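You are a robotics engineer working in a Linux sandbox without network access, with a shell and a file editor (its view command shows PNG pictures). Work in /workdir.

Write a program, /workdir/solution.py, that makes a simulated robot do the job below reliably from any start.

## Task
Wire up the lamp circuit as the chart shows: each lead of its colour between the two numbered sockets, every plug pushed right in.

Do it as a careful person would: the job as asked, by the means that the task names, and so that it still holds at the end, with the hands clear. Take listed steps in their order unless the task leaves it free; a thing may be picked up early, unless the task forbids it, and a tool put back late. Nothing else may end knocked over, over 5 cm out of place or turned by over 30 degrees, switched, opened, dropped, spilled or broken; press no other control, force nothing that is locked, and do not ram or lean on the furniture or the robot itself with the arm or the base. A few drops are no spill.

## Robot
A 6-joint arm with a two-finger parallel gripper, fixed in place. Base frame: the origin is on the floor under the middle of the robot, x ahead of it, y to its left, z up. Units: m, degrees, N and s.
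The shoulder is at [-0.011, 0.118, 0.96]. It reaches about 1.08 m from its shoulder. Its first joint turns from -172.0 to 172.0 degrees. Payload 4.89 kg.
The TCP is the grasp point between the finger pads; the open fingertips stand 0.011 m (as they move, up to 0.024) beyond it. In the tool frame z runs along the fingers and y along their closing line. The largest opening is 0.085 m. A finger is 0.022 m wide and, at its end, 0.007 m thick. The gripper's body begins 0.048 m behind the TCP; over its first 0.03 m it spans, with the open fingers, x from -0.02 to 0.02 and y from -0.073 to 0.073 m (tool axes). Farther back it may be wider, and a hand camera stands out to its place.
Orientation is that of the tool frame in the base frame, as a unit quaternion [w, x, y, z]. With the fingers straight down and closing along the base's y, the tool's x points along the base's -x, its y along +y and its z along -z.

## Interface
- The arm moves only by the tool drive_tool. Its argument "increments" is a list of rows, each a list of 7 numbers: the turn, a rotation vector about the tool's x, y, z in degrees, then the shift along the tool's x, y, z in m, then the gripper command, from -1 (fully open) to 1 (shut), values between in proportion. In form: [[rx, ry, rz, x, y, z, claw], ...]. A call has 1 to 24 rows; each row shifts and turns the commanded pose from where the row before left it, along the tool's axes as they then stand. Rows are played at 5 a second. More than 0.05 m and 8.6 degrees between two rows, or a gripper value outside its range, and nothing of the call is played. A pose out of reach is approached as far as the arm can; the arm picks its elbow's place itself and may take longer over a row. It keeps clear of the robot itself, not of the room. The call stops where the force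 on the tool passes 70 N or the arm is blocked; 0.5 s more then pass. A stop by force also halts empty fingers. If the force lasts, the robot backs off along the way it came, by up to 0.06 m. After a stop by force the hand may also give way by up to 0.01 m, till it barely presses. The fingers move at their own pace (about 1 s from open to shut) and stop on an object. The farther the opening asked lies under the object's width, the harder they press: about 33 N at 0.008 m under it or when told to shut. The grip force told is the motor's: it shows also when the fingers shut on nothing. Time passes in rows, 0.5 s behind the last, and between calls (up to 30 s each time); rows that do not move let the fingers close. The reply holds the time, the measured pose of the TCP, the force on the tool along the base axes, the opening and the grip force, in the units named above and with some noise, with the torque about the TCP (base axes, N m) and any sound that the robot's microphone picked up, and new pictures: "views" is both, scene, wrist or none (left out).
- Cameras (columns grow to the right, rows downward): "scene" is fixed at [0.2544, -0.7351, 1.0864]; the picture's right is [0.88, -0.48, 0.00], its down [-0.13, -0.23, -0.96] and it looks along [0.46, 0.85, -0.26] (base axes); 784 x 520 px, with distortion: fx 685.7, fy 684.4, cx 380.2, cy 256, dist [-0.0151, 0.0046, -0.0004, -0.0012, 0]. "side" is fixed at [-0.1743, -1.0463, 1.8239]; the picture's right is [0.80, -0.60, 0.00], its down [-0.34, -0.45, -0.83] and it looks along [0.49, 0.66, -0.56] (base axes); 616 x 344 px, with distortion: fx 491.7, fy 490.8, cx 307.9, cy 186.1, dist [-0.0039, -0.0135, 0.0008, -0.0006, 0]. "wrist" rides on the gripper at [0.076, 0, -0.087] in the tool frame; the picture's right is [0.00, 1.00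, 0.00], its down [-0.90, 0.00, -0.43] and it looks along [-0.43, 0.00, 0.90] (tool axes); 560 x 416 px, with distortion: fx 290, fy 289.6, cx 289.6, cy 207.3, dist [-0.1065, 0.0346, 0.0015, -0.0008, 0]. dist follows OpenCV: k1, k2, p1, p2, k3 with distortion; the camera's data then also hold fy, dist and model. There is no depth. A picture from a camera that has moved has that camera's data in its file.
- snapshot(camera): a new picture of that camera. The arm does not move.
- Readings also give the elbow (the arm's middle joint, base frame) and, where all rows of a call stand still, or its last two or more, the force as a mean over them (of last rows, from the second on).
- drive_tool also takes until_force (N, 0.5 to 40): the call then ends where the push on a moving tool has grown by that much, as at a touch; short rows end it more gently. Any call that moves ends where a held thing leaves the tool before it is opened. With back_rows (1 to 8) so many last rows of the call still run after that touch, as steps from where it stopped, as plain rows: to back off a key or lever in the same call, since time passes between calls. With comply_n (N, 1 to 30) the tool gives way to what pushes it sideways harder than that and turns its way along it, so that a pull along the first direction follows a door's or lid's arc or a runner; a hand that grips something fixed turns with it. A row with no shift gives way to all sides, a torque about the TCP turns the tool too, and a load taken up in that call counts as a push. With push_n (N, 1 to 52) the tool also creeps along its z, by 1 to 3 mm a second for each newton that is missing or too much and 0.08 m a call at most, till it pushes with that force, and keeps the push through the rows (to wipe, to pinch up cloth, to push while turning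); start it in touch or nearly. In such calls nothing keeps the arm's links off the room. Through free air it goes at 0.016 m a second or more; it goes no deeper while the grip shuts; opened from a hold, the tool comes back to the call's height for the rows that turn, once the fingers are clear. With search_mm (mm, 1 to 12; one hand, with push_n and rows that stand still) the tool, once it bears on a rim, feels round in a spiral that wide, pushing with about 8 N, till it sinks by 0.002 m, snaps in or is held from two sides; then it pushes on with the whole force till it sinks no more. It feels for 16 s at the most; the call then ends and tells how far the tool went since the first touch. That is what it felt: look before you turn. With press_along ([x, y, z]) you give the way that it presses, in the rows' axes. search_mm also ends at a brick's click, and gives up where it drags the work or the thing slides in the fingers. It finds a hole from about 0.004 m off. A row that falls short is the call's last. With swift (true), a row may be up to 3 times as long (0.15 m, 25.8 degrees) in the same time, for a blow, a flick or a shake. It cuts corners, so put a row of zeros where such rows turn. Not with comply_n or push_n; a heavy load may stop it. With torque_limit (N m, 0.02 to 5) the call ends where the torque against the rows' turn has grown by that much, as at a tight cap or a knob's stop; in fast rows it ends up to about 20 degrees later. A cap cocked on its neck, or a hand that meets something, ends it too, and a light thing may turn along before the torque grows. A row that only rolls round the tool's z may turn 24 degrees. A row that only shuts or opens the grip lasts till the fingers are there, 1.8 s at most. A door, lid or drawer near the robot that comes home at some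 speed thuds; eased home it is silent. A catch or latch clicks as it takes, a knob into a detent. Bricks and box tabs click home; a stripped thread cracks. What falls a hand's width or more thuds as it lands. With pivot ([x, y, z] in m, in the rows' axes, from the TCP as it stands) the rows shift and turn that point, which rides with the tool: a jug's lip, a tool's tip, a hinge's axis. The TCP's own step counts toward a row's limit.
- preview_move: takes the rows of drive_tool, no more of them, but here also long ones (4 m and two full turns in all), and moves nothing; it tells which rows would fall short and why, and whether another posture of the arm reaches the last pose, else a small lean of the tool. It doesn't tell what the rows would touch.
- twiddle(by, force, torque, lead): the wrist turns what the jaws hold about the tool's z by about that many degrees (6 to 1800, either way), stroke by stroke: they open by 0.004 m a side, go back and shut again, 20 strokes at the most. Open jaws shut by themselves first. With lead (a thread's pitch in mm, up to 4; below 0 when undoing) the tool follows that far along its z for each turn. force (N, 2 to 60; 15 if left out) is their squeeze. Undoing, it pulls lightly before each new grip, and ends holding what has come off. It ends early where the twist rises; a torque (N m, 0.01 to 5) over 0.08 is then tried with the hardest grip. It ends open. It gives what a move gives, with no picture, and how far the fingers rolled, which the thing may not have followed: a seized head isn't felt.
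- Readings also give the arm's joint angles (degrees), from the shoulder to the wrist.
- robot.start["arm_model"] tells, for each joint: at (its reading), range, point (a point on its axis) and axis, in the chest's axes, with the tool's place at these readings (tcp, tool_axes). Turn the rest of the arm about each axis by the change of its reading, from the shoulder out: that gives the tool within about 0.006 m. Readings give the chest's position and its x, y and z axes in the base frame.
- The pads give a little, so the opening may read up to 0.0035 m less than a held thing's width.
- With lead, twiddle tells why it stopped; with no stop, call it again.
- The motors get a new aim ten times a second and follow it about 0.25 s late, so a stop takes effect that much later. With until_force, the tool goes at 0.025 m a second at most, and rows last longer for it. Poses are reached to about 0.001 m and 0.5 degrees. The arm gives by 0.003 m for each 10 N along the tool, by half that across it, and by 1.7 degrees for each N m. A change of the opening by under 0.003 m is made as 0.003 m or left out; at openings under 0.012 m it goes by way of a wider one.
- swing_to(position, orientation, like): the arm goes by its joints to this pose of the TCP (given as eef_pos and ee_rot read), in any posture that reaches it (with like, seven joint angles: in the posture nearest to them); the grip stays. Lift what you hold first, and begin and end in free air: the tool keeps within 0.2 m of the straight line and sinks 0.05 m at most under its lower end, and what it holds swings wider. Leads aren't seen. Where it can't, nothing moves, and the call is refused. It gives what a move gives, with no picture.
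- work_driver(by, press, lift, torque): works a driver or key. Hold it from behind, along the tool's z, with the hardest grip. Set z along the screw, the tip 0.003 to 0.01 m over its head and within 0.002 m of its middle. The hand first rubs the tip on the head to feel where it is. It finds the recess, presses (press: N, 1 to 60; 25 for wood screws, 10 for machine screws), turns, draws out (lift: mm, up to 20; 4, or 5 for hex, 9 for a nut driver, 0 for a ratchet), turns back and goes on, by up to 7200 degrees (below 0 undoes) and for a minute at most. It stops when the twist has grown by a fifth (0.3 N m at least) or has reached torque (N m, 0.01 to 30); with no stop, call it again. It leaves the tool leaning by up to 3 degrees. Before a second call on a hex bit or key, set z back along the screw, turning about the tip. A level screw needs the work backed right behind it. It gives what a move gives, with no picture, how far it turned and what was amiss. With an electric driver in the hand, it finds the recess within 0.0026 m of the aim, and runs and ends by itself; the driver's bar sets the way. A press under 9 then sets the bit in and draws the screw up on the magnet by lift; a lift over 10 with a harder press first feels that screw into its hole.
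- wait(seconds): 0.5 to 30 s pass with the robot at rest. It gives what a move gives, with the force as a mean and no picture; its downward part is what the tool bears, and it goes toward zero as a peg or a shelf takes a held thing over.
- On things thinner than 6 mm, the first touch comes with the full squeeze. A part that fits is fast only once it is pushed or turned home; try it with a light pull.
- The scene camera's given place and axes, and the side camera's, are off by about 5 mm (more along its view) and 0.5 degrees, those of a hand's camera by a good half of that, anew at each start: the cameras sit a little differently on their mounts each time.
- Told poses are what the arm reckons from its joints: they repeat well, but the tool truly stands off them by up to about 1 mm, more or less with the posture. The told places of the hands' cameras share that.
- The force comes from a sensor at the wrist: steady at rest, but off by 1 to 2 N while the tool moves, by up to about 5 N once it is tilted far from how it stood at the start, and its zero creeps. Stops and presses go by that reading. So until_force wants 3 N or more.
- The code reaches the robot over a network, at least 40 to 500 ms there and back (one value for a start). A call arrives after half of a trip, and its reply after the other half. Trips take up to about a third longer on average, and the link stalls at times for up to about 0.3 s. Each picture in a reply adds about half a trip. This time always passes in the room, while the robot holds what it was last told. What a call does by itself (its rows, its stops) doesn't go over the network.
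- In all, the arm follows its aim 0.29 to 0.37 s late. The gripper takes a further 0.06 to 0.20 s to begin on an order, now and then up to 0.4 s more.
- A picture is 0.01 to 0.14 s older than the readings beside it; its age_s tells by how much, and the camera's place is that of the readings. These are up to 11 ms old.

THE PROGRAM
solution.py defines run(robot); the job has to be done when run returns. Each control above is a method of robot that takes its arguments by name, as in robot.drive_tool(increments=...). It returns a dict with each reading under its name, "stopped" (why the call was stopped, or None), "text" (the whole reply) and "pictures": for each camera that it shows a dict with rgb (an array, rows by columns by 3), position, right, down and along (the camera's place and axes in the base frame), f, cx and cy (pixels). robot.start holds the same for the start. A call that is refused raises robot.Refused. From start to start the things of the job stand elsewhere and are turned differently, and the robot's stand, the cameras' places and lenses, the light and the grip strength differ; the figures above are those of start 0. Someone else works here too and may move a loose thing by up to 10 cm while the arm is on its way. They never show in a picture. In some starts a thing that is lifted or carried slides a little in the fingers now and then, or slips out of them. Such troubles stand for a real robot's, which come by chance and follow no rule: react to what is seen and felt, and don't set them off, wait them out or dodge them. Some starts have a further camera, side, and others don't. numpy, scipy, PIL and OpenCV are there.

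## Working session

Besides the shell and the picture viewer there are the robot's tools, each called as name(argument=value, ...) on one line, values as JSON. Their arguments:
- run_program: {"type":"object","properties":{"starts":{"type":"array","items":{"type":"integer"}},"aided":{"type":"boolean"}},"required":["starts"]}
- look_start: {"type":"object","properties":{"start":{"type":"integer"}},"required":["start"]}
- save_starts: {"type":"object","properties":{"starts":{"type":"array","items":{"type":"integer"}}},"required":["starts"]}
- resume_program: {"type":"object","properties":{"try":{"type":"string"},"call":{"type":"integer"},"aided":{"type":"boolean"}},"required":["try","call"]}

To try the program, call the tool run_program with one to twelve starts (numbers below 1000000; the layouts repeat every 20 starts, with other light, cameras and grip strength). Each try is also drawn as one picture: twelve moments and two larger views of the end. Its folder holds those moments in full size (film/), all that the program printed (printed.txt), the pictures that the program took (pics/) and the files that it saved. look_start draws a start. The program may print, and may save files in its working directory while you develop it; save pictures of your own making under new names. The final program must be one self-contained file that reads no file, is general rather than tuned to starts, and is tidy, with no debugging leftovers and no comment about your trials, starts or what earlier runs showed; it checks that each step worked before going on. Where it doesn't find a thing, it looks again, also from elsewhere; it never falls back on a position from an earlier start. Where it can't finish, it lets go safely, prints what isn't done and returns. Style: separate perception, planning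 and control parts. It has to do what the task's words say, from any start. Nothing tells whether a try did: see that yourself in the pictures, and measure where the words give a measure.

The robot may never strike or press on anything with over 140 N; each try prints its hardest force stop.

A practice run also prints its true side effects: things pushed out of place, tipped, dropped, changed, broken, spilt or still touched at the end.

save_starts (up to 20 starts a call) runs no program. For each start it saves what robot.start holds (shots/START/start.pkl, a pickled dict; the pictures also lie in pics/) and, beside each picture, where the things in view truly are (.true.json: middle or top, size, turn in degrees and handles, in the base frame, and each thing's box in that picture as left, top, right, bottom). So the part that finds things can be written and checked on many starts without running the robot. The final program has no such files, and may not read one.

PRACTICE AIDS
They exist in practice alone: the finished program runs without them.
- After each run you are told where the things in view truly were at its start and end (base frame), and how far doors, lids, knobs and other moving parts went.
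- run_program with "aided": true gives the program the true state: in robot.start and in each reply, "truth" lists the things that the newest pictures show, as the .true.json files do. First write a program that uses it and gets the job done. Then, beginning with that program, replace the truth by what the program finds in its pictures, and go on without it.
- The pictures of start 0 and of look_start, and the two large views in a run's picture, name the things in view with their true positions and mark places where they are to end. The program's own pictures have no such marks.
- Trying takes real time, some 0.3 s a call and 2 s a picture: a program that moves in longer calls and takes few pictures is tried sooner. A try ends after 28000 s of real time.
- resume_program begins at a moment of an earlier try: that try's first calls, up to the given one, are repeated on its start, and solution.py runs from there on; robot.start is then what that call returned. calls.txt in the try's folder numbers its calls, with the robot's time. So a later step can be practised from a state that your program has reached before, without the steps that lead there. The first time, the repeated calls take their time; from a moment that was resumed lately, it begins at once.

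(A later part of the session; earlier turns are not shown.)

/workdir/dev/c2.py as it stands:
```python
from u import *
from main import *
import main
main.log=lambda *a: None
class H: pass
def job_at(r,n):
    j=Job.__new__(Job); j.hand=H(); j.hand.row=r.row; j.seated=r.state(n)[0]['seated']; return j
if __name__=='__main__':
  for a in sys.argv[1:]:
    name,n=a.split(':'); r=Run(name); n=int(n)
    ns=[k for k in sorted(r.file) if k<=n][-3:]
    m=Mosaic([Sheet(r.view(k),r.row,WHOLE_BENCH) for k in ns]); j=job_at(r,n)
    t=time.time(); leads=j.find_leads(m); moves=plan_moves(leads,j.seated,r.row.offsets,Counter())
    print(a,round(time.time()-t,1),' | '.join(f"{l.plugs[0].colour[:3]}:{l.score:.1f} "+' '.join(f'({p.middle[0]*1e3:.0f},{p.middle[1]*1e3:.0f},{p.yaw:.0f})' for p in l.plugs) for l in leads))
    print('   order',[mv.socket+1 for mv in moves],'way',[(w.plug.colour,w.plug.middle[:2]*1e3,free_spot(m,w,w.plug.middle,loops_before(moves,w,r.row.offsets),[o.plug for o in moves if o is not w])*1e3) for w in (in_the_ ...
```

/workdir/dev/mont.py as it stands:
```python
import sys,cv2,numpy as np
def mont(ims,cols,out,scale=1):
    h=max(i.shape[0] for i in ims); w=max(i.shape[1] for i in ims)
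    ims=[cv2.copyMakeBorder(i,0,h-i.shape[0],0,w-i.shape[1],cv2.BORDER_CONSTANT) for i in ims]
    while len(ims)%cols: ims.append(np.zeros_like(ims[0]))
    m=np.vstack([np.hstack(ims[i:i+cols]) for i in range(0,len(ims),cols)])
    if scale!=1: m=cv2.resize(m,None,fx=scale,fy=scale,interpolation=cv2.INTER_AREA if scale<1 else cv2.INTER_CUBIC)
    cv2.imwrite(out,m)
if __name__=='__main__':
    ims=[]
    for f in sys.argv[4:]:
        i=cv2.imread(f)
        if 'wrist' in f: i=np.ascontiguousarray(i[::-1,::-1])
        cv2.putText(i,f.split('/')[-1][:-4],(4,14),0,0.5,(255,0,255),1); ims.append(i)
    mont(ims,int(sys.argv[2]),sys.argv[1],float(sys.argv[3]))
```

run_program(starts=[42,44,50,51,52,53,54,55,56,57,58,59])

```text
start 42: the program ran to its end; ended at 1520 s after 575 calls; force stops 0; side effects: none; picture: runs/016_start42/film.png
truly, at the start (base frame, m): red lead middle [0.602, 0.24, 0.744]; red plug middle [0.722, 0.195, 0.746], turned -120.0 degrees; red plug middle [0.71, 0.17, 0.746], turned -112.0 degrees; red lead middle [0.563, 0.463, 0.742]; red plug middle [0.681, 0.409, 0.746], turned -124.0 degrees; red plug middle [0.656, 0.372, 0.746], turned -124.0 degrees; yellow lead middle [0.524, -0.152, 0.742]; yellow plug middle [0.637, -0.088, 0.746], turned -70.0 degrees; yellow plug middle [0.652, -0.13, 0.746], turned -70.0 degrees; yellow lead middle [0.499, 0.14, 0.742]; yellow plug middle [0.624, 0.176, 0.746], turned -84.0 degrees; yellow plug middle [0.629, 0.132, 0.746], turned -84.0 degrees; black lead middle [0.618, -0.042, 0.742]; black plug middle [0.73, 0.022, 0.746], turned -70.0 degrees; black plug middle [0.745, -0.019, 0.746], turned -70.0 degrees; green lead middle [0.614, 0.264, 0.743]
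truly, at the end (base frame, m): red lead middle [0.669, 0.301, 0.752]; red plug middle [0.781, 0.418, 0.766], turned -90.0 degrees; red plug middle [0.781, 0.181, 0.766], turned -90.0 degrees; red lead middle [0.654, 0.336, 0.75]; red plug middle [0.781, 0.367, 0.766], turned -90.0 degrees; red plug middle [0.781, 0.3, 0.766], turned -90.0 degrees; yellow lead middle [0.656, -0.052, 0.753]; yellow plug middle [0.781, 0.01, 0.766], turned -95.0 degrees; yellow plug middle [0.781, -0.12, 0.766], turned -90.0 degrees; yellow lead middle [0.669, 0.061, 0.751]; yellow plug middle [0.781, 0.129, 0.766], turned -90.0 degrees; yellow plug middle [0.781, -0.054, 0.766], turned -90.0 degrees; black lead middle [0.669, 0.127, 0.753]; black plug middle [0.781, 0.247, 0.766], turned -90.0 degrees; black plug middle [0.781, 0.061, 0.766], turned -90.0 degrees; green lead middle [0.657, -0.149, 0.751]
home 14 setbacks 4

start 44: the program ran to its end; ended at 1821 s after 684 calls; force stops 0; side effects: none; picture: runs/016_start44/film.png
truly, at the start (base frame, m): red lead middle [0.587, -0.012, 0.742]; red plug middle [0.707, 0.038, 0.746], turned -77.0 degrees; red plug middle [0.717, -0.004, 0.746], turned -77.0 degrees; red lead middle [0.528, 0.194, 0.742]; red plug middle [0.649, 0.244, 0.746], turned -77.0 degrees; red plug middle [0.658, 0.201, 0.746], turned -77.0 degrees; yellow lead middle [0.593, -0.33, 0.743]; yellow plug middle [0.706, -0.273, 0.746], turned -77.0 degrees; yellow plug middle [0.725, -0.316, 0.746], turned -77.0 degrees; yellow lead middle [0.616, -0.087, 0.742]; yellow plug middle [0.745, -0.075, 0.746], turned -94.0 degrees; yellow plug middle [0.742, -0.119, 0.746], turned -94.0 degrees; black lead middle [0.584, -0.154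, 0.742]; black plug middle [0.713, -0.172, 0.746], turned -108.0 degrees; black plug middle [0.7, -0.214, 0.746], turned -108.0 degrees; green lead middle [0.615, 0.179, 0.744]
truly, at the end (base frame, m): red lead middle [0.68, 0.122, 0.753]; red plug middle [0.781, 0.268, 0.766], turned -90.0 degrees; red plug middle [0.781, 0.03, 0.766], turned -90.0 degrees; red lead middle [0.655, 0.181, 0.749]; red plug middle [0.781, 0.216, 0.766], turned -90.0 degrees; red plug middle [0.781, 0.149, 0.766], turned -90.0 degrees; yellow lead middle [0.662, -0.232, 0.751]; yellow plug middle [0.781, -0.141, 0.766], turned -90.0 degrees; yellow plug middle [0.781, -0.27, 0.766], turned -90.0 degrees; yellow lead middle [0.66, -0.112, 0.752]; yellow plug middle [0.781, -0.022, 0.766], turned -90.0 degrees; yellow plug middle [0.781, -0.204, 0.766], turned -90.0 degrees; black lead middle [0.676, 0.041, 0.751]; black plug middle [0.781, 0.097, 0.766], turned -90.0 degrees; black plug middle [0.781, -0.089, 0.766], turned -90.0 degrees; green lead middle [0.664, -0.328, 0.751]
home 14 setbacks 8

start 50: the simulator could not run this start; take another

start 51: the program ran to its end; ended at 1513 s after 574 calls; force stops 0; side effects: none; picture: runs/016_start51/film.png
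truly, at the start (base frame, m): red lead middle [0.579, 0.201, 0.743]; red plug middle [0.709, 0.186, 0.746], turned -102.0 degrees; red plug middle [0.697, 0.148, 0.746], turned -104.0 degrees; red lead middle [0.578, 0.453, 0.742]; red plug middle [0.708, 0.462, 0.746], turned -96.0 degrees; red plug middle [0.704, 0.419, 0.746], turned -96.0 degrees; yellow lead middle [0.597, -0.135, 0.742]; yellow plug middle [0.727, -0.141, 0.746], turned -102.0 degrees; yellow plug middle [0.717, -0.184, 0.746], turned -102.0 degrees; yellow lead middle [0.566, 0.079, 0.742]; yellow plug middle [0.696, 0.07, 0.746], turned -104.0 degrees; yellow plug middle [0.686, 0.027, 0.746], turned -104.0 degrees; black lead middle [0.492, -0.076, 0.742]; black plug middle [0.6, -0.004, 0.746], turned -66.0 degrees; black plug middle [0.618, -0.044, 0.746], turned -66.0 degrees; green lead middle [0.605, 0.229, 0.744]
truly, at the end (base frame, m): red lead middle [0.669, 0.298, 0.752]; red plug middle [0.782, 0.418, 0.766], turned -90.0 degrees; red plug middle [0.782, 0.18, 0.766], turned -90.0 degrees; red lead middle [0.655, 0.328, 0.75]; red plug middle [0.782, 0.366, 0.766], turned -90.0 degrees; red plug middle [0.782, 0.299, 0.766], turned -90.0 degrees; yellow lead middle [0.659, -0.068, 0.752]; yellow plug middle [0.781, 0.009, 0.766], turned -90.0 degrees; yellow plug middle [0.781, -0.12, 0.766], turned -90.0 degrees; yellow lead middle [0.661, 0.042, 0.75]; yellow plug middle [0.781, 0.128, 0.766], turned -90.0 degrees; yellow plug middle [0.781, -0.054, 0.766], turned -90.0 degrees; black lead middle [0.661, 0.157, 0.751]; black plug middle [0.782, 0.247, 0.766], turned -90.0 degrees; black plug middle [0.781, 0.061, 0.766], turned -90.0 degrees; green lead middle [0.67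, -0.115, 0.749]
home 14 setbacks 4

start 52: the simulator could not run this start; take another

start 53: the program ran to its end; ended at 1343 s after 567 calls; force stops 0; side effects: none; picture: runs/016_start53/film.png
truly, at the start (base frame, m): red lead middle [0.556, 0.018, 0.743]; red plug middle [0.681, 0.052, 0.746], turned -84.0 degrees; red plug middle [0.685, 0.009, 0.746], turned -86.0 degrees; red lead middle [0.545, 0.342, 0.742]; red plug middle [0.668, 0.299, 0.746], turned -119.0 degrees; red plug middle [0.647, 0.261, 0.746], turned -119.0 degrees; yellow lead middle [0.498, -0.309, 0.742]; yellow plug middle [0.615, -0.255, 0.746], turned -75.0 degrees; yellow plug middle [0.627, -0.297, 0.746], turned -75.0 degrees; yellow lead middle [0.493, -0.036, 0.743]; yellow plug middle [0.617, -0.07, 0.746], turned -113.0 degrees; yellow plug middle [0.6, -0.111, 0.746], turned -115.0 degrees; black lead middle [0.556, -0.138, 0.742]; black plug middle [0.688, -0.147, 0.746], turned -112.0 degrees; black plug middle [0.671, -0.187, 0.746], turned -112.0 degrees; green lead middle [0.533, 0.119, 0.742]
truly, at the end (base frame, m): red lead middle [0.63, 0.126, 0.754]; red plug middle [0.732, 0.268, 0.766], turned -90.0 degrees; red plug middle [0.731, 0.03, 0.766], turned -90.0 degrees; red lead middle [0.605, 0.179, 0.749]; red plug middle [0.731, 0.216, 0.766], turned -90.0 degrees; red plug middle [0.732, 0.149, 0.766], turned -90.0 degrees; yellow lead middle [0.606, -0.204, 0.75]; yellow plug middle [0.731, -0.141, 0.766], turned -90.0 degrees; yellow plug middle [0.731, -0.27, 0.766], turned -90.0 degrees; yellow lead middle [0.611, -0.117, 0.751]; yellow plug middle [0.731, -0.022, 0.766], turned -90.0 degrees; yellow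 plug middle [0.731, -0.204, 0.766], turned -90.0 degrees; black lead middle [0.633, 0.05, 0.756]; black plug middle [0.731, 0.097, 0.766], turned -90.0 degrees; black plug middle [0.731, -0.089, 0.766], turned -90.0 degrees; green lead middle [0.607, -0.309, 0.75]
home 14 setbacks 3

start 54: the program did not end by itself; ended at 223 s after 83 calls; force stops 0; side effects: none; picture: runs/016_start54/film.png
truly, at the start (base frame, m): red lead middle [0.588, 0.244, 0.742]; red plug middle [0.717, 0.229, 0.746], turned -107.0 degrees; red plug middle [0.704, 0.186, 0.746], turned -107.0 degrees; red lead middle [0.513, 0.41, 0.743]; red plug middle [0.645, 0.452, 0.746], turned -74.0 degrees; red plug middle [0.627, 0.432, 0.746], turned -68.0 degrees; yellow lead middle [0.571, -0.068, 0.744]; yellow plug middle [0.695, -0.087, 0.746], turned -106.0 degrees; yellow plug middle [0.69, -0.131, 0.746], turned -109.0 degrees; yellow lead middle [0.553, 0.08, 0.742]; yellow plug middle [0.675, 0.122, 0.746], turned -81.0 degrees; yellow plug middle [0.683, 0.079, 0.746], turned -81.0 degrees; black lead middle [0.493, 0.006, 0.743]; black plug middle [0.621, 0.041, 0.746], turned -84.0 degrees; black plug middle [0.62, -0.004, 0.746], turned -81.0 degrees; green lead middle [0.57, 0.353, 0.742]
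truly, at the end (base frame, m): red lead middle [0.588, 0.244, 0.742]; red plug middle [0.717, 0.229, 0.746], turned -107.0 degrees; red plug middle [0.704, 0.186, 0.746], turned -107.0 degrees; red lead middle [0.514, 0.409, 0.742]; red plug middle [0.645, 0.452, 0.746], turned -74.0 degrees; red plug middle [0.628, 0.432, 0.746], turned -65.0 degrees; yellow lead middle [0.571, -0.068, 0.744]; yellow plug middle [0.695, -0.087, 0.746], turned -106.0 degrees; yellow plug middle [0.69, -0.131, 0.746], turned -109.0 degrees; yellow lead middle [0.553, 0.08, 0.742]; yellow plug middle [0.675, 0.122, 0.746], turned -81.0 degrees; yellow plug middle [0.683, 0.079, 0.746], turned -81.0 degrees; black lead middle [0.493, 0.006, 0.743]; black plug middle [0.621, 0.041, 0.746], turned -84.0 degrees; black plug middle [0.62, -0.004, 0.746], turned -81.0 degrees; green lead middle [0.657, -0.107, 0.75]

start 55: the simulator could not run this start; take another

start 56: the program ran to its end; ended at 1654 s after 650 calls; force stops 0; side effects: none; picture: runs/016_start56/film.png
truly, at the start (base frame, m): red lead middle [0.467, -0.001, 0.742]; red plug middle [0.594, 0.027, 0.746], turned -87.0 degrees; red plug middle [0.596, -0.017, 0.746], turned -87.0 degrees; red lead middle [0.449, 0.206, 0.742]; red plug middle [0.571, 0.256, 0.746], turned -75.0 degrees; red plug middle [0.577, 0.213, 0.746], turned -81.0 degrees; yellow lead middle [0.363, -0.294, 0.741]; yellow plug middle [0.491, -0.247, 0.746], turned -72.0 degrees; yellow plug middle [0.432, -0.211, 0.747], turned -26.0 degrees; yellow lead middle [0.512, -0.099, 0.742]; yellow plug middle [0.636, -0.06, 0.746], turned -82.0 degrees; yellow plug middle [0.642, -0.104, 0.746], turned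 -82.0 degrees; black lead middle [0.512, -0.183, 0.742]; black plug middle [0.642, -0.181, 0.746], turned -98.0 degrees; black plug middle [0.636, -0.225, 0.746], turned -98.0 degrees; green lead middle [0.503, 0.121, 0.742]
truly, at the end (base frame, m): red lead middle [0.568, 0.151, 0.753]; red plug middle [0.682, 0.268, 0.766], turned -90.0 degrees; red plug middle [0.681, 0.03, 0.766], turned -90.0 degrees; red lead middle [0.555, 0.176, 0.75]; red plug middle [0.681, 0.216, 0.766], turned -90.0 degrees; red plug middle [0.682, 0.149, 0.766], turned -90.0 degrees; yellow lead middle [0.648, -0.223, 0.758]; yellow plug middle [0.681, -0.141, 0.766], turned -90.0 degrees; yellow plug middle [0.681, -0.27, 0.766], turned -90.0 degrees; yellow lead middle [0.559, -0.114, 0.751]; yellow plug middle [0.681, -0.022, 0.766], turned -90.0 degrees; yellow plug middle [0.679, -0.205, 0.766], turned -90.0 degrees; black lead middle [0.561, 0.007, 0.752]; black plug middle [0.681, 0.097, 0.766], turned -90.0 degrees; black plug middle [0.681, -0.089, 0.766], turned -90.0 degrees; green lead middle [0.557, -0.308, 0.749]
Not done: the yellow lead from 6 to 9.
home 13 setbacks 2

start 57: the program ran to its end; ended at 2646 s after 982 calls; force stops 0; side effects: none; picture: runs/016_start57/film.png
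truly, at the start (base frame, m): red lead middle [0.609, 0.272, 0.742]; red plug middle [0.732, 0.237, 0.746], turned -109.0 degrees; red plug middle [0.715, 0.196, 0.746], turned -115.0 degrees; red lead middle [0.642, 0.4, 0.743]; red plug middle [0.751, 0.472, 0.746], turned -66.0 degrees; red plug middle [0.767, 0.43, 0.746], turned -66.0 degrees; yellow lead middle [0.577, -0.149, 0.743]; yellow plug middle [0.671, -0.059, 0.746], turned -56.0 degrees; yellow plug middle [0.696, -0.095, 0.746], turned -56.0 degrees; yellow lead middle [0.642, 0.148, 0.742]; yellow plug middle [0.771, 0.136, 0.746], turned -105.0 degrees; yellow plug middle [0.76, 0.093, 0.746], turned -105.0 degrees; black lead middle [0.635, 0.045, 0.742]; black plug middle [0.765, 0.054, 0.746], turned -96.0 degrees; black plug middle [0.76, 0.01, 0.746], turned -96.0 degrees; green lead middle [0.625, 0.332, 0.744]
truly, at the end (base frame, m): red lead middle [0.723, 0.355, 0.75]; red plug middle [0.832, 0.468, 0.766], turned -89.0 degrees; red plug middle [0.832, 0.23, 0.766], turned -90.0 degrees; red lead middle [0.705, 0.384, 0.75]; red plug middle [0.832, 0.416, 0.766], turned -90.0 degrees; red plug middle [0.831, 0.349, 0.766], turned -90.0 degrees; yellow lead middle [0.717, -0.026, 0.751]; yellow plug middle [0.831, 0.059, 0.766], turned -90.0 degrees; yellow plug middle [0.831, -0.07, 0.766], turned -90.0 degrees; yellow lead middle [0.71, 0.088, 0.752]; yellow plug middle [0.832, 0.178, 0.766], turned -90.0 degrees; yellow plug middle [0.831, -0.004, 0.766], turned -90.0 degrees; black lead middle [0.718, 0.232, 0.75]; black plug middle [0.831, 0.297, 0.766], turned -90.0 degrees; black plug middle [0.831, 0.111, 0.766], turned -90.0 degrees; green lead middle [0.707, -0.106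, 0.751]
home 14 setbacks 25

start 58: the program ran to its end; ended at 1647 s after 588 calls; force stops 0; side effects: none; picture: runs/016_start58/film.png
truly, at the start (base frame, m): red lead middle [0.585, 0.091, 0.742]; red plug middle [0.71, 0.128, 0.746], turned -83.0 degrees; red plug middle [0.715, 0.084, 0.746], turned -83.0 degrees; red lead middle [0.61, 0.323, 0.742]; red plug middle [0.729, 0.376, 0.746], turned -76.0 degrees; red plug middle [0.739, 0.333, 0.746], turned -76.0 degrees; yellow lead middle [0.549, -0.257, 0.744]; yellow plug middle [0.656, -0.181, 0.746], turned -64.0 degrees; yellow plug middle [0.673, -0.223, 0.746], turned -67.0 degrees; yellow lead middle [0.612, -0.025, 0.745]; yellow plug middle [0.735, 0.018, 0.746], turned -85.0 degrees; yellow plug middle [0.739, -0.026, 0.746], turned -85.0 degrees; black lead middle [0.522, -0.02, 0.742]; black plug middle [0.652, -0.025, 0.746], turned -102.0 degrees; black plug middle [0.642, -0.069, 0.746], turned -102.0 degrees; green lead middle [0.601, 0.194, 0.742]
truly, at the end (base frame, m): red lead middle [0.668, 0.251, 0.753]; red plug middle [0.781, 0.368, 0.766], turned -90.0 degrees; red plug middle [0.781, 0.131, 0.766], turned -90.0 degrees; red lead middle [0.654, 0.279, 0.75]; red plug middle [0.781, 0.317, 0.766], turned -90.0 degrees; red plug middle [0.781, 0.25, 0.766], turned -90.0 degrees; yellow lead middle [0.659, -0.121, 0.752]; yellow plug middle [0.781, -0.041, 0.766], turned -90.0 degrees; yellow plug middle [0.781, -0.17, 0.766], turned -90.0 degrees; yellow lead middle [0.67, 0.019, 0.751]; yellow plug middle [0.781, 0.079, 0.766], turned -90.0 degrees; yellow plug middle [0.781, -0.104, 0.766], turned -90.0 degrees; black lead middle [0.667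, 0.079, 0.753]; black plug middle [0.781, 0.197, 0.766], turned -90.0 degrees; black plug middle [0.781, 0.011, 0.766], turned -90.0 degrees; green lead middle [0.671, -0.159, 0.755]
home 14 setbacks 2

start 59: the program ran to its end; ended at 2568 s after 1079 calls; force stops 0; side effects: none; picture: runs/016_start59/film.png
truly, at the start (base frame, m): red lead middle [0.466, 0.218, 0.743]; red plug middle [0.595, 0.225, 0.746], turned -95.0 degrees; red plug middle [0.592, 0.191, 0.746], turned -93.0 degrees; red lead middle [0.548, 0.405, 0.742]; red plug middle [0.677, 0.416, 0.746], turned -95.0 degrees; red plug middle [0.673, 0.372, 0.746], turned -95.0 degrees; yellow lead middle [0.476, -0.078, 0.742]; yellow plug middle [0.603, -0.103, 0.746], turned -111.0 degrees; yellow plug middle [0.587, -0.145, 0.746], turned -111.0 degrees; yellow lead middle [0.516, 0.151, 0.743]; yellow plug middle [0.643, 0.132, 0.746], turned -109.0 degrees; yellow plug middle [0.632, 0.09, 0.746], turned -111.0 degrees; black lead middle [0.56, 0.009, 0.742]; black plug middle [0.688, 0.03, 0.746], turned -90.0 degrees; black plug middle [0.688, -0.014, 0.746], turned -90.0 degrees; green lead middle [0.544, 0.277, 0.743]
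truly, at the end (base frame, m): red lead middle [0.713, 0.268, 0.768]; red plug middle [0.726, 0.181, 0.766], turned -87.0 degrees; red plug middle [0.731, 0.418, 0.766], turned 91.0 degrees; red lead middle [0.604, 0.338, 0.753]; red plug middle [0.731, 0.367, 0.766], turned -90.0 degrees; red plug middle [0.731, 0.299, 0.766], turned -90.0 degrees; yellow lead middle [0.606, -0.053, 0.751]; yellow plug middle [0.731, 0.009, 0.766], turned -90.0 degrees; yellow plug middle [0.731, -0.12, 0.766], turned -90.0 degrees; yellow lead middle [0.708, 0.098, 0.756]; yellow plug middle [0.731, 0.129, 0.766], turned -90.0 degrees; yellow plug middle [0.731, -0.054, 0.766], turned -90.0 degrees; black lead middle [0.684, 0.197, 0.751]; black plug middle [0.731, 0.062, 0.766], turned -90.0 degrees; black plug middle [0.731, 0.248, 0.766], turned -90.0 degrees; green lead middle [0.609, -0.165, 0.751]
Not done: the red lead from 1 to 5.
home 13 setbacks 5
```

```bash
cd /workdir; ls runs | grep 016; cat runs/016_start54/printed.txt; tail -12 runs/016_start54/log.txt; tail -3 runs/016_start54/calls.txt | cut -c1-300; ls -la --time-style=full-iso runs/016_start54 | head -20; nproc; free -g
```

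```text
016_start42
016_start44
016_start50
016_start51
016_start52
016_start53
016_start54
016_start55
016_start56
016_start57
016_start58
016_start59
  63 shut 0.0122 [0.1 0.4 0.1]
  68 sight [-0.1  0.2  1. ] 0.1 -1.1 0.96
  68 ring 0.2
  71 front [-1.5 -0.3  0.2] [0.  0.6 1. ]
  72 enter [ 8.1 -0.2  0.2] [-5.7  0.7  0.1]
  73 push 0.0175 [13.8 -0.3  0.4] [-16.9   1.5   5.3] False
  74 push 0.0195 [16.1  0.1  0.1] [-13.7   2.5   1. ] False
  75    ! snap None
  75 push 0.0215 [17.7 -0.2  0.2] [-13.9   0.6   1. ] True
  76 push 0.0235 [17.8 -0.2  0.2] [-18.    0.7   1.8] True
  77 in True
  79 == seated [10, 13]
81 217.1 s drive_tool
82 220.8 s drive_tool
83 222.7 s drive_tool
total 2044
drwxr-xr-x  4 agent agent    4096 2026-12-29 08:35:53.526964488 +0000 .
drwxr-xr-x 51 agent agent    4096 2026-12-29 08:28:00.010944516 +0000 ..
-rw-r--r--  1 agent agent    1781 1970-01-01 00:00:00.000000000 +0000 calls.txt
drwxr-xr-x  2 agent agent    4096 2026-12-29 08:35:53.034964468 +0000 film
-rw-r--r--  1 agent agent 1677111 1970-01-01 00:00:00.000000000 +0000 film.png
-rw-r--r--  1 agent agent    1449 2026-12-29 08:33:35.154958652 +0000 log.txt
-rw-r--r--  1 agent agent   24358 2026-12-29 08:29:06.527596026 +0000 nr_0022.jpg
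-rw-r--r--  1 agent agent   33328 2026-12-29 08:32:37.184646380 +0000 nr_0058.jpg
-rw-r--r--  1 agent agent  100954 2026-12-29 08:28:55.762946868 +0000 ov_0018.jpg
-rw-r--r--  1 agent agent  100949 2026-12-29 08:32:28.277571749 +0000 ov_0054.jpg
drwxr-xr-x  2 agent agent    4096 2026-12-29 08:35:44.898964124 +0000 pics
-rw-r--r--  1 agent agent   27797 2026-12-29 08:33:35.154958652 +0000 pics.pkl
-rw-r--r--  1 agent agent       0 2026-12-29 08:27:57.859113511 +0000 printed.txt
-rw-r--r--  1 agent agent   80204 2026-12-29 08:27:57.309329507 +0000 solution.py
-rw-r--r--  1 agent agent     774 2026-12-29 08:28:20.418278466 +0000 state_0012.pkl
-rw-r--r--  1 agent agent     785 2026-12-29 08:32:08.410669549 +0000 state_0048.pkl
-rw-r--r--  1 agent agent     790 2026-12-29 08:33:35.154005862 +0000 state_0079.pkl
2
               total        used        free      shared  buff/cache   available
Mem:               3           0           3           0           0           3
Swap:              0           0           0
```

```bash
cd /workdir; python3 dev/brief.py -b 016_start42 016_start44 016_start51 016_start53 016_start58 016_start56 016_start59
```

```text
## 016_start42
18 yel(-168,57,8)>9 r0.0 FRONT[-0.1, 1.0] in18/17N
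144 gre(-54,183,2)>13 ASIDE yellow [-159. -164.] CLEAR s0 r0.0 b0 to(-200,-125)
164 gre(-54,183,2)>13 r0.0 HAUL [-130. -160.] in18/17N
202 gre(-158,-152,2)>10 z9p-2 r13.5 b40 CLEAR s31 r0.2 b40 w4.0
253 red(-140,298,-34)>3 r0.0 FRONT[-0.2, 1.4] in18/22N
315 red(-64,116,17)>1 r33.2 CLEAR s-48 r0.0 b0 w2.9 to(-115,145)
430 bla(-62,-101,-10)>7 z8p1 r25.1 CLEAR s-68 r0.0 b-82 w2.9 to(-145,-85)
452 bla(-145,-97,-12)>7 r0.0 b-22 SIGHT[3.4, 1.1, 0.5, 0.0, -0.0, 1.0] in18/22N
486 yel(-178,-23,47)>8 z8p6 r0.0 b-38 TAKE[1.0, 0.4, 3.2]
## 016_start44
18 bla(-83,-96,-17)>4 ASIDE yellow [-50. 1.] CLEAR s0 r0.0 b0 to(-115,30)
38 bla(-83,-96,-17)>4 r0.0 HAUL [-130. -5.] in18/23N
108 yel(-90,-198,13)>8 ASIDE yellow [-56. -43.] CLEAR s-20 r0.0 b0 to(-115,-30)
191 blu(-70,-204,-19)>12 z8p-7 r19.5 CLEAR s-168 r6.7 b-82 TAKE[0.6, -0.1, 3.7]
211 blu(-70,-204,-18)>12 z9p-7 r17.9 CLEAR s-168 r5.2 b-82 TAKE[0.2, -0.1, 3.7]
231 blu(-70,-204,-18)>12 z9p-7 r18.8 CLEAR s-168 r4.1 b-86 TAKE[1.1, 0.4, 3.8]
251 blu(-70,-204,-18)>12 z9p-7 r18.6 CLEAR s-168 r5.7 b-82 TAKE[0.4, 0.1, 3.9]
301 gre(-72,226,-30)>13 r0.0 HAUL [-130. -150.] in17/22N
462 red(-26,35,-32)>5 rNone CLEAR s-31 r0.0 b-54 w7.2 to(-115,155)
518 yel(-97,37,-8)>6 r18.0 b-54 CLEAR s-38 r0.0 b-54 w2.7 to(-155,55)
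603 blu(-70,-204,-17)>12 z9p-6 r43.1 CLEAR s-143 r0.0 b-86 w2.7 to(-130,-260)
629 blu(-136,-235,-28)>12 r45.5 b56 CLEAR s31 r0.2 b56 w4.0
649 blu(-92,-240,-19)>12 z8p-2 r0.8 w13.2 FRONT[-0.0, 1.5] in18/14N
## 016_start51
18 gre(-68,170,17)>13 z8p-1 r0.0 HAUL [-130. -160.] SIGHT[-0.2, 0.8, -0.4, 0.1, 3.7, 1.0] in17/20N
134 red(-79,111,125)>2 r72.2 CLEAR s31 r1.0 b0 w4.0 to(-115,275)
219 red(-109,270,30)>1 r8.0 b-22 CLEAR s-38 r0.0 b-22 w5.6 to(-130,315)
272 bla(-197,-80,24)>4 ASIDE yellow [-99. -5.] CLEAR s0 r0.0 b0 to(-115,50)
292 bla(-198,-81,22)>4 r0.0 SIGHT[0.0, 0.9, 1.6, 0.3, 1.1, 1.0] in18/15N
453 yel(-79,-259,-13)>11 r22.7 CLEAR s-83 r0.1 b-86 w2.9 to(-135,-180)
## 016_start53
18 bla(-58,-71,-20)>4 ASIDE yellow [-129. 5.] CLEAR s0 r0.0 b0 to(-115,40)
226 gre(-88,220,20)>13 r0.0 HAUL [-125. -140.] in18/18N
264 gre(-154,-117,36)>10 r0.0 SIGHT[0.7, 0.5, 0.2, -0.0, -3.5, 0.93] in18/16N
426 yel(-80,23,-62)>6 r10.9 b-46 CLEAR s4 r5.7 b-38 to(-115,55)
452 yel(-107,51,-56)>6 r15.7 b-46 CLEAR s-168 r0.2 b-86 w2.4 to(-170,80)
511 yel(-156,155,17)>6 r75.5 b-46 CLEAR s20 r0.2 b64
531 yel(-92,167,42)>6 z8p-2 r0.0 FRONT[-0.3, 1.0] in17/15N
## 016_start58
18 gre(-70,196,20)>13 ASIDE yellow [-123. -249.] CLEAR s0 r0.0 b0 to(-155,-245)
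38 gre(-70,196,20)>13 ASIDE yellow [-153. -243.] CLEAR s-20 r0.0 b0 to(-115,-245)
58 gre(-69,196,20)>13 r0.0 HAUL [-130. -160.] in17/20N
95 gre(-149,-149,36)>10 r0.0 FRONT[0.1, 1.1] in18/18N
246 bla(-145,-50,-11)>4 ASIDE yellow [-59. -8.] CLEAR s0 r0.0 b0 to(-115,50)
362 yel(-82,-27,-45)>9 r6.8 CLEAR s31 r0.8 b0 w3.9 to(-115,-45)
481 blu(-148,-299,-92)>12 r16.0 b-30 CLEAR s-118 r0.0 b-30 w2.3 to(-215,-70) CAUGHT [-179.6 -127.8 65.6] [ 4.9 -2.5 -0.1] CAUGHT [-181.5 -126.4 80.5] [ 6.1 -1.4 -0.7] CAUGHT [-185.5 -122.6 86. ] [ 8.2 -1.7 -1.8]
## 016_start56
79 gre(-60,179,-6)>13 ASIDE black [ -62. -149.] CLEAR s-20 r0.0 b-22 to(-125,-125)
101 gre(-60,179,-6)>13 r0.0 HAUL [-130. -170.] in18/18N
139 gre(-157,-145,17)>10 r6.3 b-30 CLEAR s0 r0.0 b-18 to(-140,-170)
328 bla(-80,-105,-10)>4 ASIDE yellow [-53. -29.] CLEAR s0 r0.0 b0 to(-115,-35)
348 bla(-85,-104,-10)>4 ASIDE yellow [-61. 14.] CLEAR s0 r0.0 b0 to(-115,55)
368 bla(-85,-104,-10)>4 r7.5 CLEAR s20 r0.0 b0 to(-115,-80)
 GAP[9.0, 2.8, 1.0, 1.0] GAP[10.0, 12.8, 1.0, 1.0] GAP[10.0, 0.2, 0.5, 1.0] GAP[9.0, 2.8, 1.0, 1.0] RESEAT 9 2.8 w7.6 GAP[9.0, 2.8, 1.0, 1.0] RESEAT 9 2.8 w7.6 GAP[9.0, 3.0, 1.0, 1.0] RESEAT 9 3.0 w7.6 GAP[9.0, 3.0, 1.0, 1.0]
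## 016_start59
18 yel(-144,-178,-20)>8 ASIDE black [-59. -45.] CLEAR s0 r0.0 b0 to(-115,-30)
100 yel(-144,-177,-18)>8 ASIDE black [-58. -89.] CLEAR s0 r0.0 b-22 to(-140,-125)
122 yel(-144,-177,-18)>8 ASIDE black [-128. -106.] z8p0 r0.0 in18/21N
256 gre(-78,213,13)>13 r0.0 HAUL [-120. -150.] in18/19N
293 gre(-147,-134,38)>10 r0.0 b-18 FRONT[0.4, 1.0] in18/20N
391 red(-99,-7,-58)>1 z8p5 r1.0 b-50 FAILED [-123.3 105.3 53.8] 0.0128 [ 2.6 -2. 0.5] stopped in row 8: the force on the tool changed  CAUGHT [-125.9 107.1 79.8] [ 4.7 -4.7 0.3] CAUGHT [-132.2 102.5 82.9] [10.1 -5.9 -4.1] CAUGHT [-130.8 100.7 90. ] [ 8.7 -5.1 -3.1]
429 red(-111,58,-36)>1 SINGLEbla r4.5 b24 CLEAR s20 r0.2 b24
449 red(-91,42,-36)>1 SINGLEbla r0.0 FAILED [-100.9 134.7 56.5] 0.0124 [ 2.7 -2. -0.5] stopped in row 10: the force on the tool change
479 red(-106,138,20)>1 SINGLEbla r0.0 w13.2 in19/12N
510 red(-173,111,-170)>5 SINGLEbla rNone CLEAR s0 r0.0 b0 to(-200,125)
530 red(-209,122,-80)>5 SINGLEbla z8p1 r0.0 w13.2 in22/43N NOSNAP CAUGHT [-17. 104.2 54.5] [-2.6 -1.2 1.1]
 GAP[3.0, 8.6, 1.0, 1.0] GAP[5.0, 4.6, 1.0, 1.0] GAP[6.0, 5.4, 1.0, 1.0] GAP[6.0, 3.4, 1.0, 1.0] RESEAT 6 3.4 w6.7 GAP[6.0, 5.2, 1.0, 1.0] RESEAT 6 5.2 w6.1 GAP[3.0, 9.6, 1.0, 1.0] RESEAT 3 9.6 TAKE[0.7, -0.3, 2.3] w4.4 GAP[3.0, 6.2, 1.0, 1.0] RESEAT 3 6.2 w5.7 GAP[3.0, 2.6, 1.0, 1.0] RESEAT 3 2.6 w6.3 GAP[5.0, 5.2, 1.0, 1.0] RESEAT 5 5.2 w7.6 GAP[5.0, 4.0, 1.0, 1.0] RESEAT 5 4.0 w7.6 GAP[5.0, 4.6, 1.0, 1.0] RESEAT 5 4.6 w8.0 GAP[5.0, 4.2, 1.0, 1.0]730 bla(-112,-31,6)>7 SINGLEbla r0.0 in18/16N
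761 none SINGLEbla
 GAP[2.0, 12.4, 1.0, 1.0] GAP[3.0, 8.4, 1.0, 1.0] GAP[5.0, 4.8, 1.0, 1.0] GAP[6.0, 5.8, 1.0, 1.0] GAP[3.0, 6.0, 1.0, 1.0] RESEAT 3 6.0 w4.4 GAP[3.0, 9.6, 1.0, 1.0] RESEAT 3 9.6 w2.7 GAP[3.0, 9.6, 1.0, 1.0] RESEAT 3 9.6 w3.2 GAP[3.0, 8.4, 1.0, 1.0] GAP[2.0, 14.0, 1.0, 1.0] RESEAT 2 14.0 w2.3 GAP[5.0, 4.6, 1.0, 1.0] RESEAT 5 4.6 w7.6 GAP[5.0, 4.4, 1.0, 1.0] RESEAT 5 4.4 w7.6 GAP[5.0, 4.4, 1.0, 1.0] RESEAT 5 4.4 w7.6 GAP[5.0, 4.6, 1.0, 1.0]910 none SINGLEbla
920 bla(-107,-81,4)>4 z16p2 ag0.5 r29.1 b-46 CLEAR s-78 r0.2 b-86 w2.7 to(-190,-35)
 GAP[2.0, 9.8, 1.0, 1.0] GAP[4.0, 3.8, 0.83, 1.0] GAP[5.0, 4.4, 1.0, 1.0] GAP[2.0, 10.0, 1.0, 1.0] RESEAT 2 10.0 w2.3 GAP[2.0, 11.6, 1.0, 1.0] RESEAT 2 11.6 w4.0 GAP[5.0, 4.6, 1.0, 1.0] RESEAT 5 4.6 w7.6 GAP[5.0, 5.4, 1.0, 1.0] RESEAT 5 5.4 w7.6 GAP[5.0, 5.4, 1.0, 1.0] RESEAT 5 5.4 w7.6 GAP[5.0, 5.8, 1.0, 1.0]
```

```bash
cd /workdir; for s in 50 52 55; do echo == $s; ls runs/016_start$s | tr '\n' ' ' | cut -c1-300; echo; tail -2 runs/016_start$s/log.txt; cat runs/016_start$s/printed.txt; done; dmesg 2>/dev/null | tail -5; cat /sys/fs/cgroup/memory.events /sys/fs/cgroup/memory.max /sys/fs/cgroup/memory.peak 2>/dev/null; free -m; cd dev; /usr/bin/time -v python3 c2.py 016_start54:54 2>&1 | grep -E "Maximum res|Elapsed"
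```

```text
== 50
log.txt nr_0022.jpg nr_0042.jpg nr_0082.jpg nr_0113.jpg nr_0144.jpg ov_0018.jpg ov_0038.jpg ov_0078.jpg ov_0109.jpg ov_0140.jpg pics pics.pkl printed.txt solution.py state_0012.pkl state_0032.pkl state_0072.pkl state_0103.pkl state_0134.pkl 

 163 in True
 165 caught [-21.8 290.2 289.7] [ 0.4 -0.2 -0.2]
== 52
log.txt nr_0022.jpg nr_0042.jpg nr_0062.jpg nr_0101.jpg nr_0133.jpg nr_0166.jpg ov_0018.jpg ov_0038.jpg ov_0058.jpg ov_0097.jpg ov_0129.jpg ov_0162.jpg pics pics.pkl printed.txt solution.py state_0012.pkl state_0032.pkl state_0052.pkl state_0091.pkl state_0123.pkl state_0156.pkl 

 166 fit [-97.7 346.    6. ] 29.3 -0.0 1.0
 166 grip at[-101.2  344.    26. ] yaw29 o21 s-4 r0.0 b0
== 55
log.txt nr_0022.jpg nr_0048.jpg nr_0079.jpg nr_0115.jpg nr_0150.jpg ov_0018.jpg ov_0044.jpg ov_0075.jpg ov_0111.jpg ov_0146.jpg ov_0177.jpg pics pics.pkl printed.txt solution.py state_0012.pkl state_0038.pkl state_0069.pkl state_0103.pkl state_0138.pkl state_0171.pkl 

 177 leads yel2:2.0 yel2:2.0 gre2:2.1 blu2:2.1 bla2:1.8 | move ('black', array([-160., -107.]), -24, 4)
 177 aside yellow [-101.  -10.]
               total        used        free      shared  buff/cache   available
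Mem:            3984         356        3596          13         258        3627
Swap:              0           0           0
```

View /workdir/runs/016_start59/film.png

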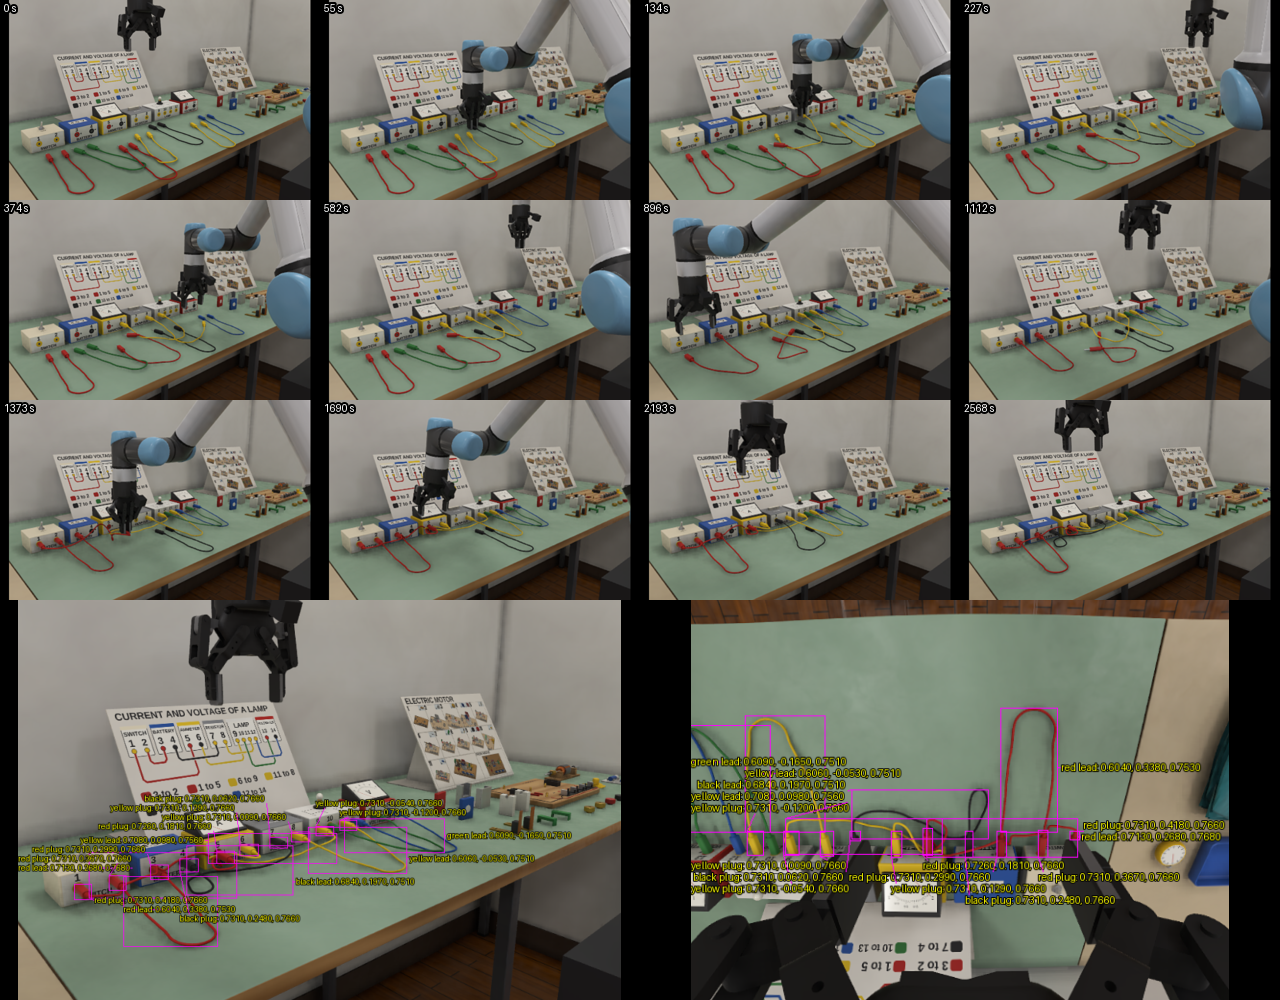

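```bash
cd /workdir; cat dev/ov.py; python3 dev/brief.py 016_start59 | cut -c1-150 | head -22; python3 dev/ov.py 016_start59 18 530 400 -250 3 0.7
```

```text
import sys,glob,cv2,numpy as np
sys.path.insert(0,'/workdir/dev')
from mont import mont
# usage: run lo hi y_hi y_lo cols scale
run,lo,hi=sys.argv[1],int(sys.argv[2]),int(sys.argv[3])
yh,yl=(float(sys.argv[4]),float(sys.argv[5])) if len(sys.argv)>5 else (470,-500)
ims=[]
for f in sorted(glob.glob(f'/workdir/runs/{run}/ov_*.jpg')):
    n=int(f[-8:-4])
    if lo<=n<=hi:
        i=cv2.imread(f)[:400,max(int(470-yh),0):int(470-yl)].copy(); cv2.putText(i,str(n),(4,392),0,0.8,(255,255,255),2); ims.append(i)
mont(ims,int(sys.argv[6]) if len(sys.argv)>6 else 2,'/workdir/v/a.png',float(sys.argv[7]) if len(sys.argv)>7 else 0.7)
## 016_start59
18 yel(-144,-178,-20)>8 ASIDE black [-59. -45.] CLEAR s0 r0.0 b0 to(-115,-30)
38 yel(-114,15,-20)>9 r0.0 in18/13N
68 yel(-101,59,-22)>6 r0.0 in18/23N
100 yel(-144,-177,-18)>8 ASIDE black [-58. -89.] CLEAR s0 r0.0 b-22 to(-140,-125)
122 yel(-144,-177,-18)>8 ASIDE black [-128. -106.] z8p0 r0.0 in18/21N
158 yel(-159,-220,-47)>11 r0.0 in18/24N
191 blu(-100,-276,-13)>12 r0.0 in18/17N
223 blu(-112,-319,-17)>14 r0.0 in18/26N
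256 gre(-78,213,13)>13 r0.0 HAUL [-120. -150.] in18/19N
293 gre(-147,-134,38)>10 r0.0 b-18 FRONT[0.4, 1.0] in18/20N
327 red(-72,296,-6)>3 r0.0 in18/26N
360 red(-68,341,6)>2 r0.0 in18/15N
391 red(-99,-7,-58)>1 z8p5 r1.0 b-50 FAILED [-123.3 105.3 53.8] 0.0128 [ 2.6 -2. 0.5] stopped in row 8: the force on the tool changed  CAUGHT [-125.9 
429 red(-111,58,-36)>1 SINGLEbla r4.5 b24 CLEAR s20 r0.2 b24
449 red(-91,42,-36)>1 SINGLEbla r0.0 FAILED [-100.9 134.7 56.5] 0.0124 [ 2.7 -2. -0.5] stopped in row 10: the force on the tool change
479 red(-106,138,20)>1 SINGLEbla r0.0 w13.2 in19/12N
510 red(-173,111,-170)>5 SINGLEbla rNone CLEAR s0 r0.0 b0 to(-200,125)
530 red(-209,122,-80)>5 SINGLEbla z8p1 r0.0 w13.2 in22/43N NOSNAP CAUGHT [-17. 104.2 54.5] [-2.6 -1.2 1.1]
 GAP[3.0, 8.6, 1.0, 1.0] GAP[5.0, 4.6, 1.0, 1.0] GAP[6.0, 5.4, 1.0, 1.0] GAP[6.0, 3.4, 1.0, 1.0] RESEAT 6 3.4 w6.7 GAP[6.0, 5.2, 1.0, 1.0] RESEAT 6 5.
761 none SINGLEbla
 GAP[2.0, 12.4, 1.0, 1.0] GAP[3.0, 8.4, 1.0, 1.0] GAP[5.0, 4.8, 1.0, 1.0] GAP[6.0, 5.8, 1.0, 1.0] GAP[3.0, 6.0, 1.0, 1.0] RESEAT 3 6.0 w4.4 GAP[3.0, 9
```

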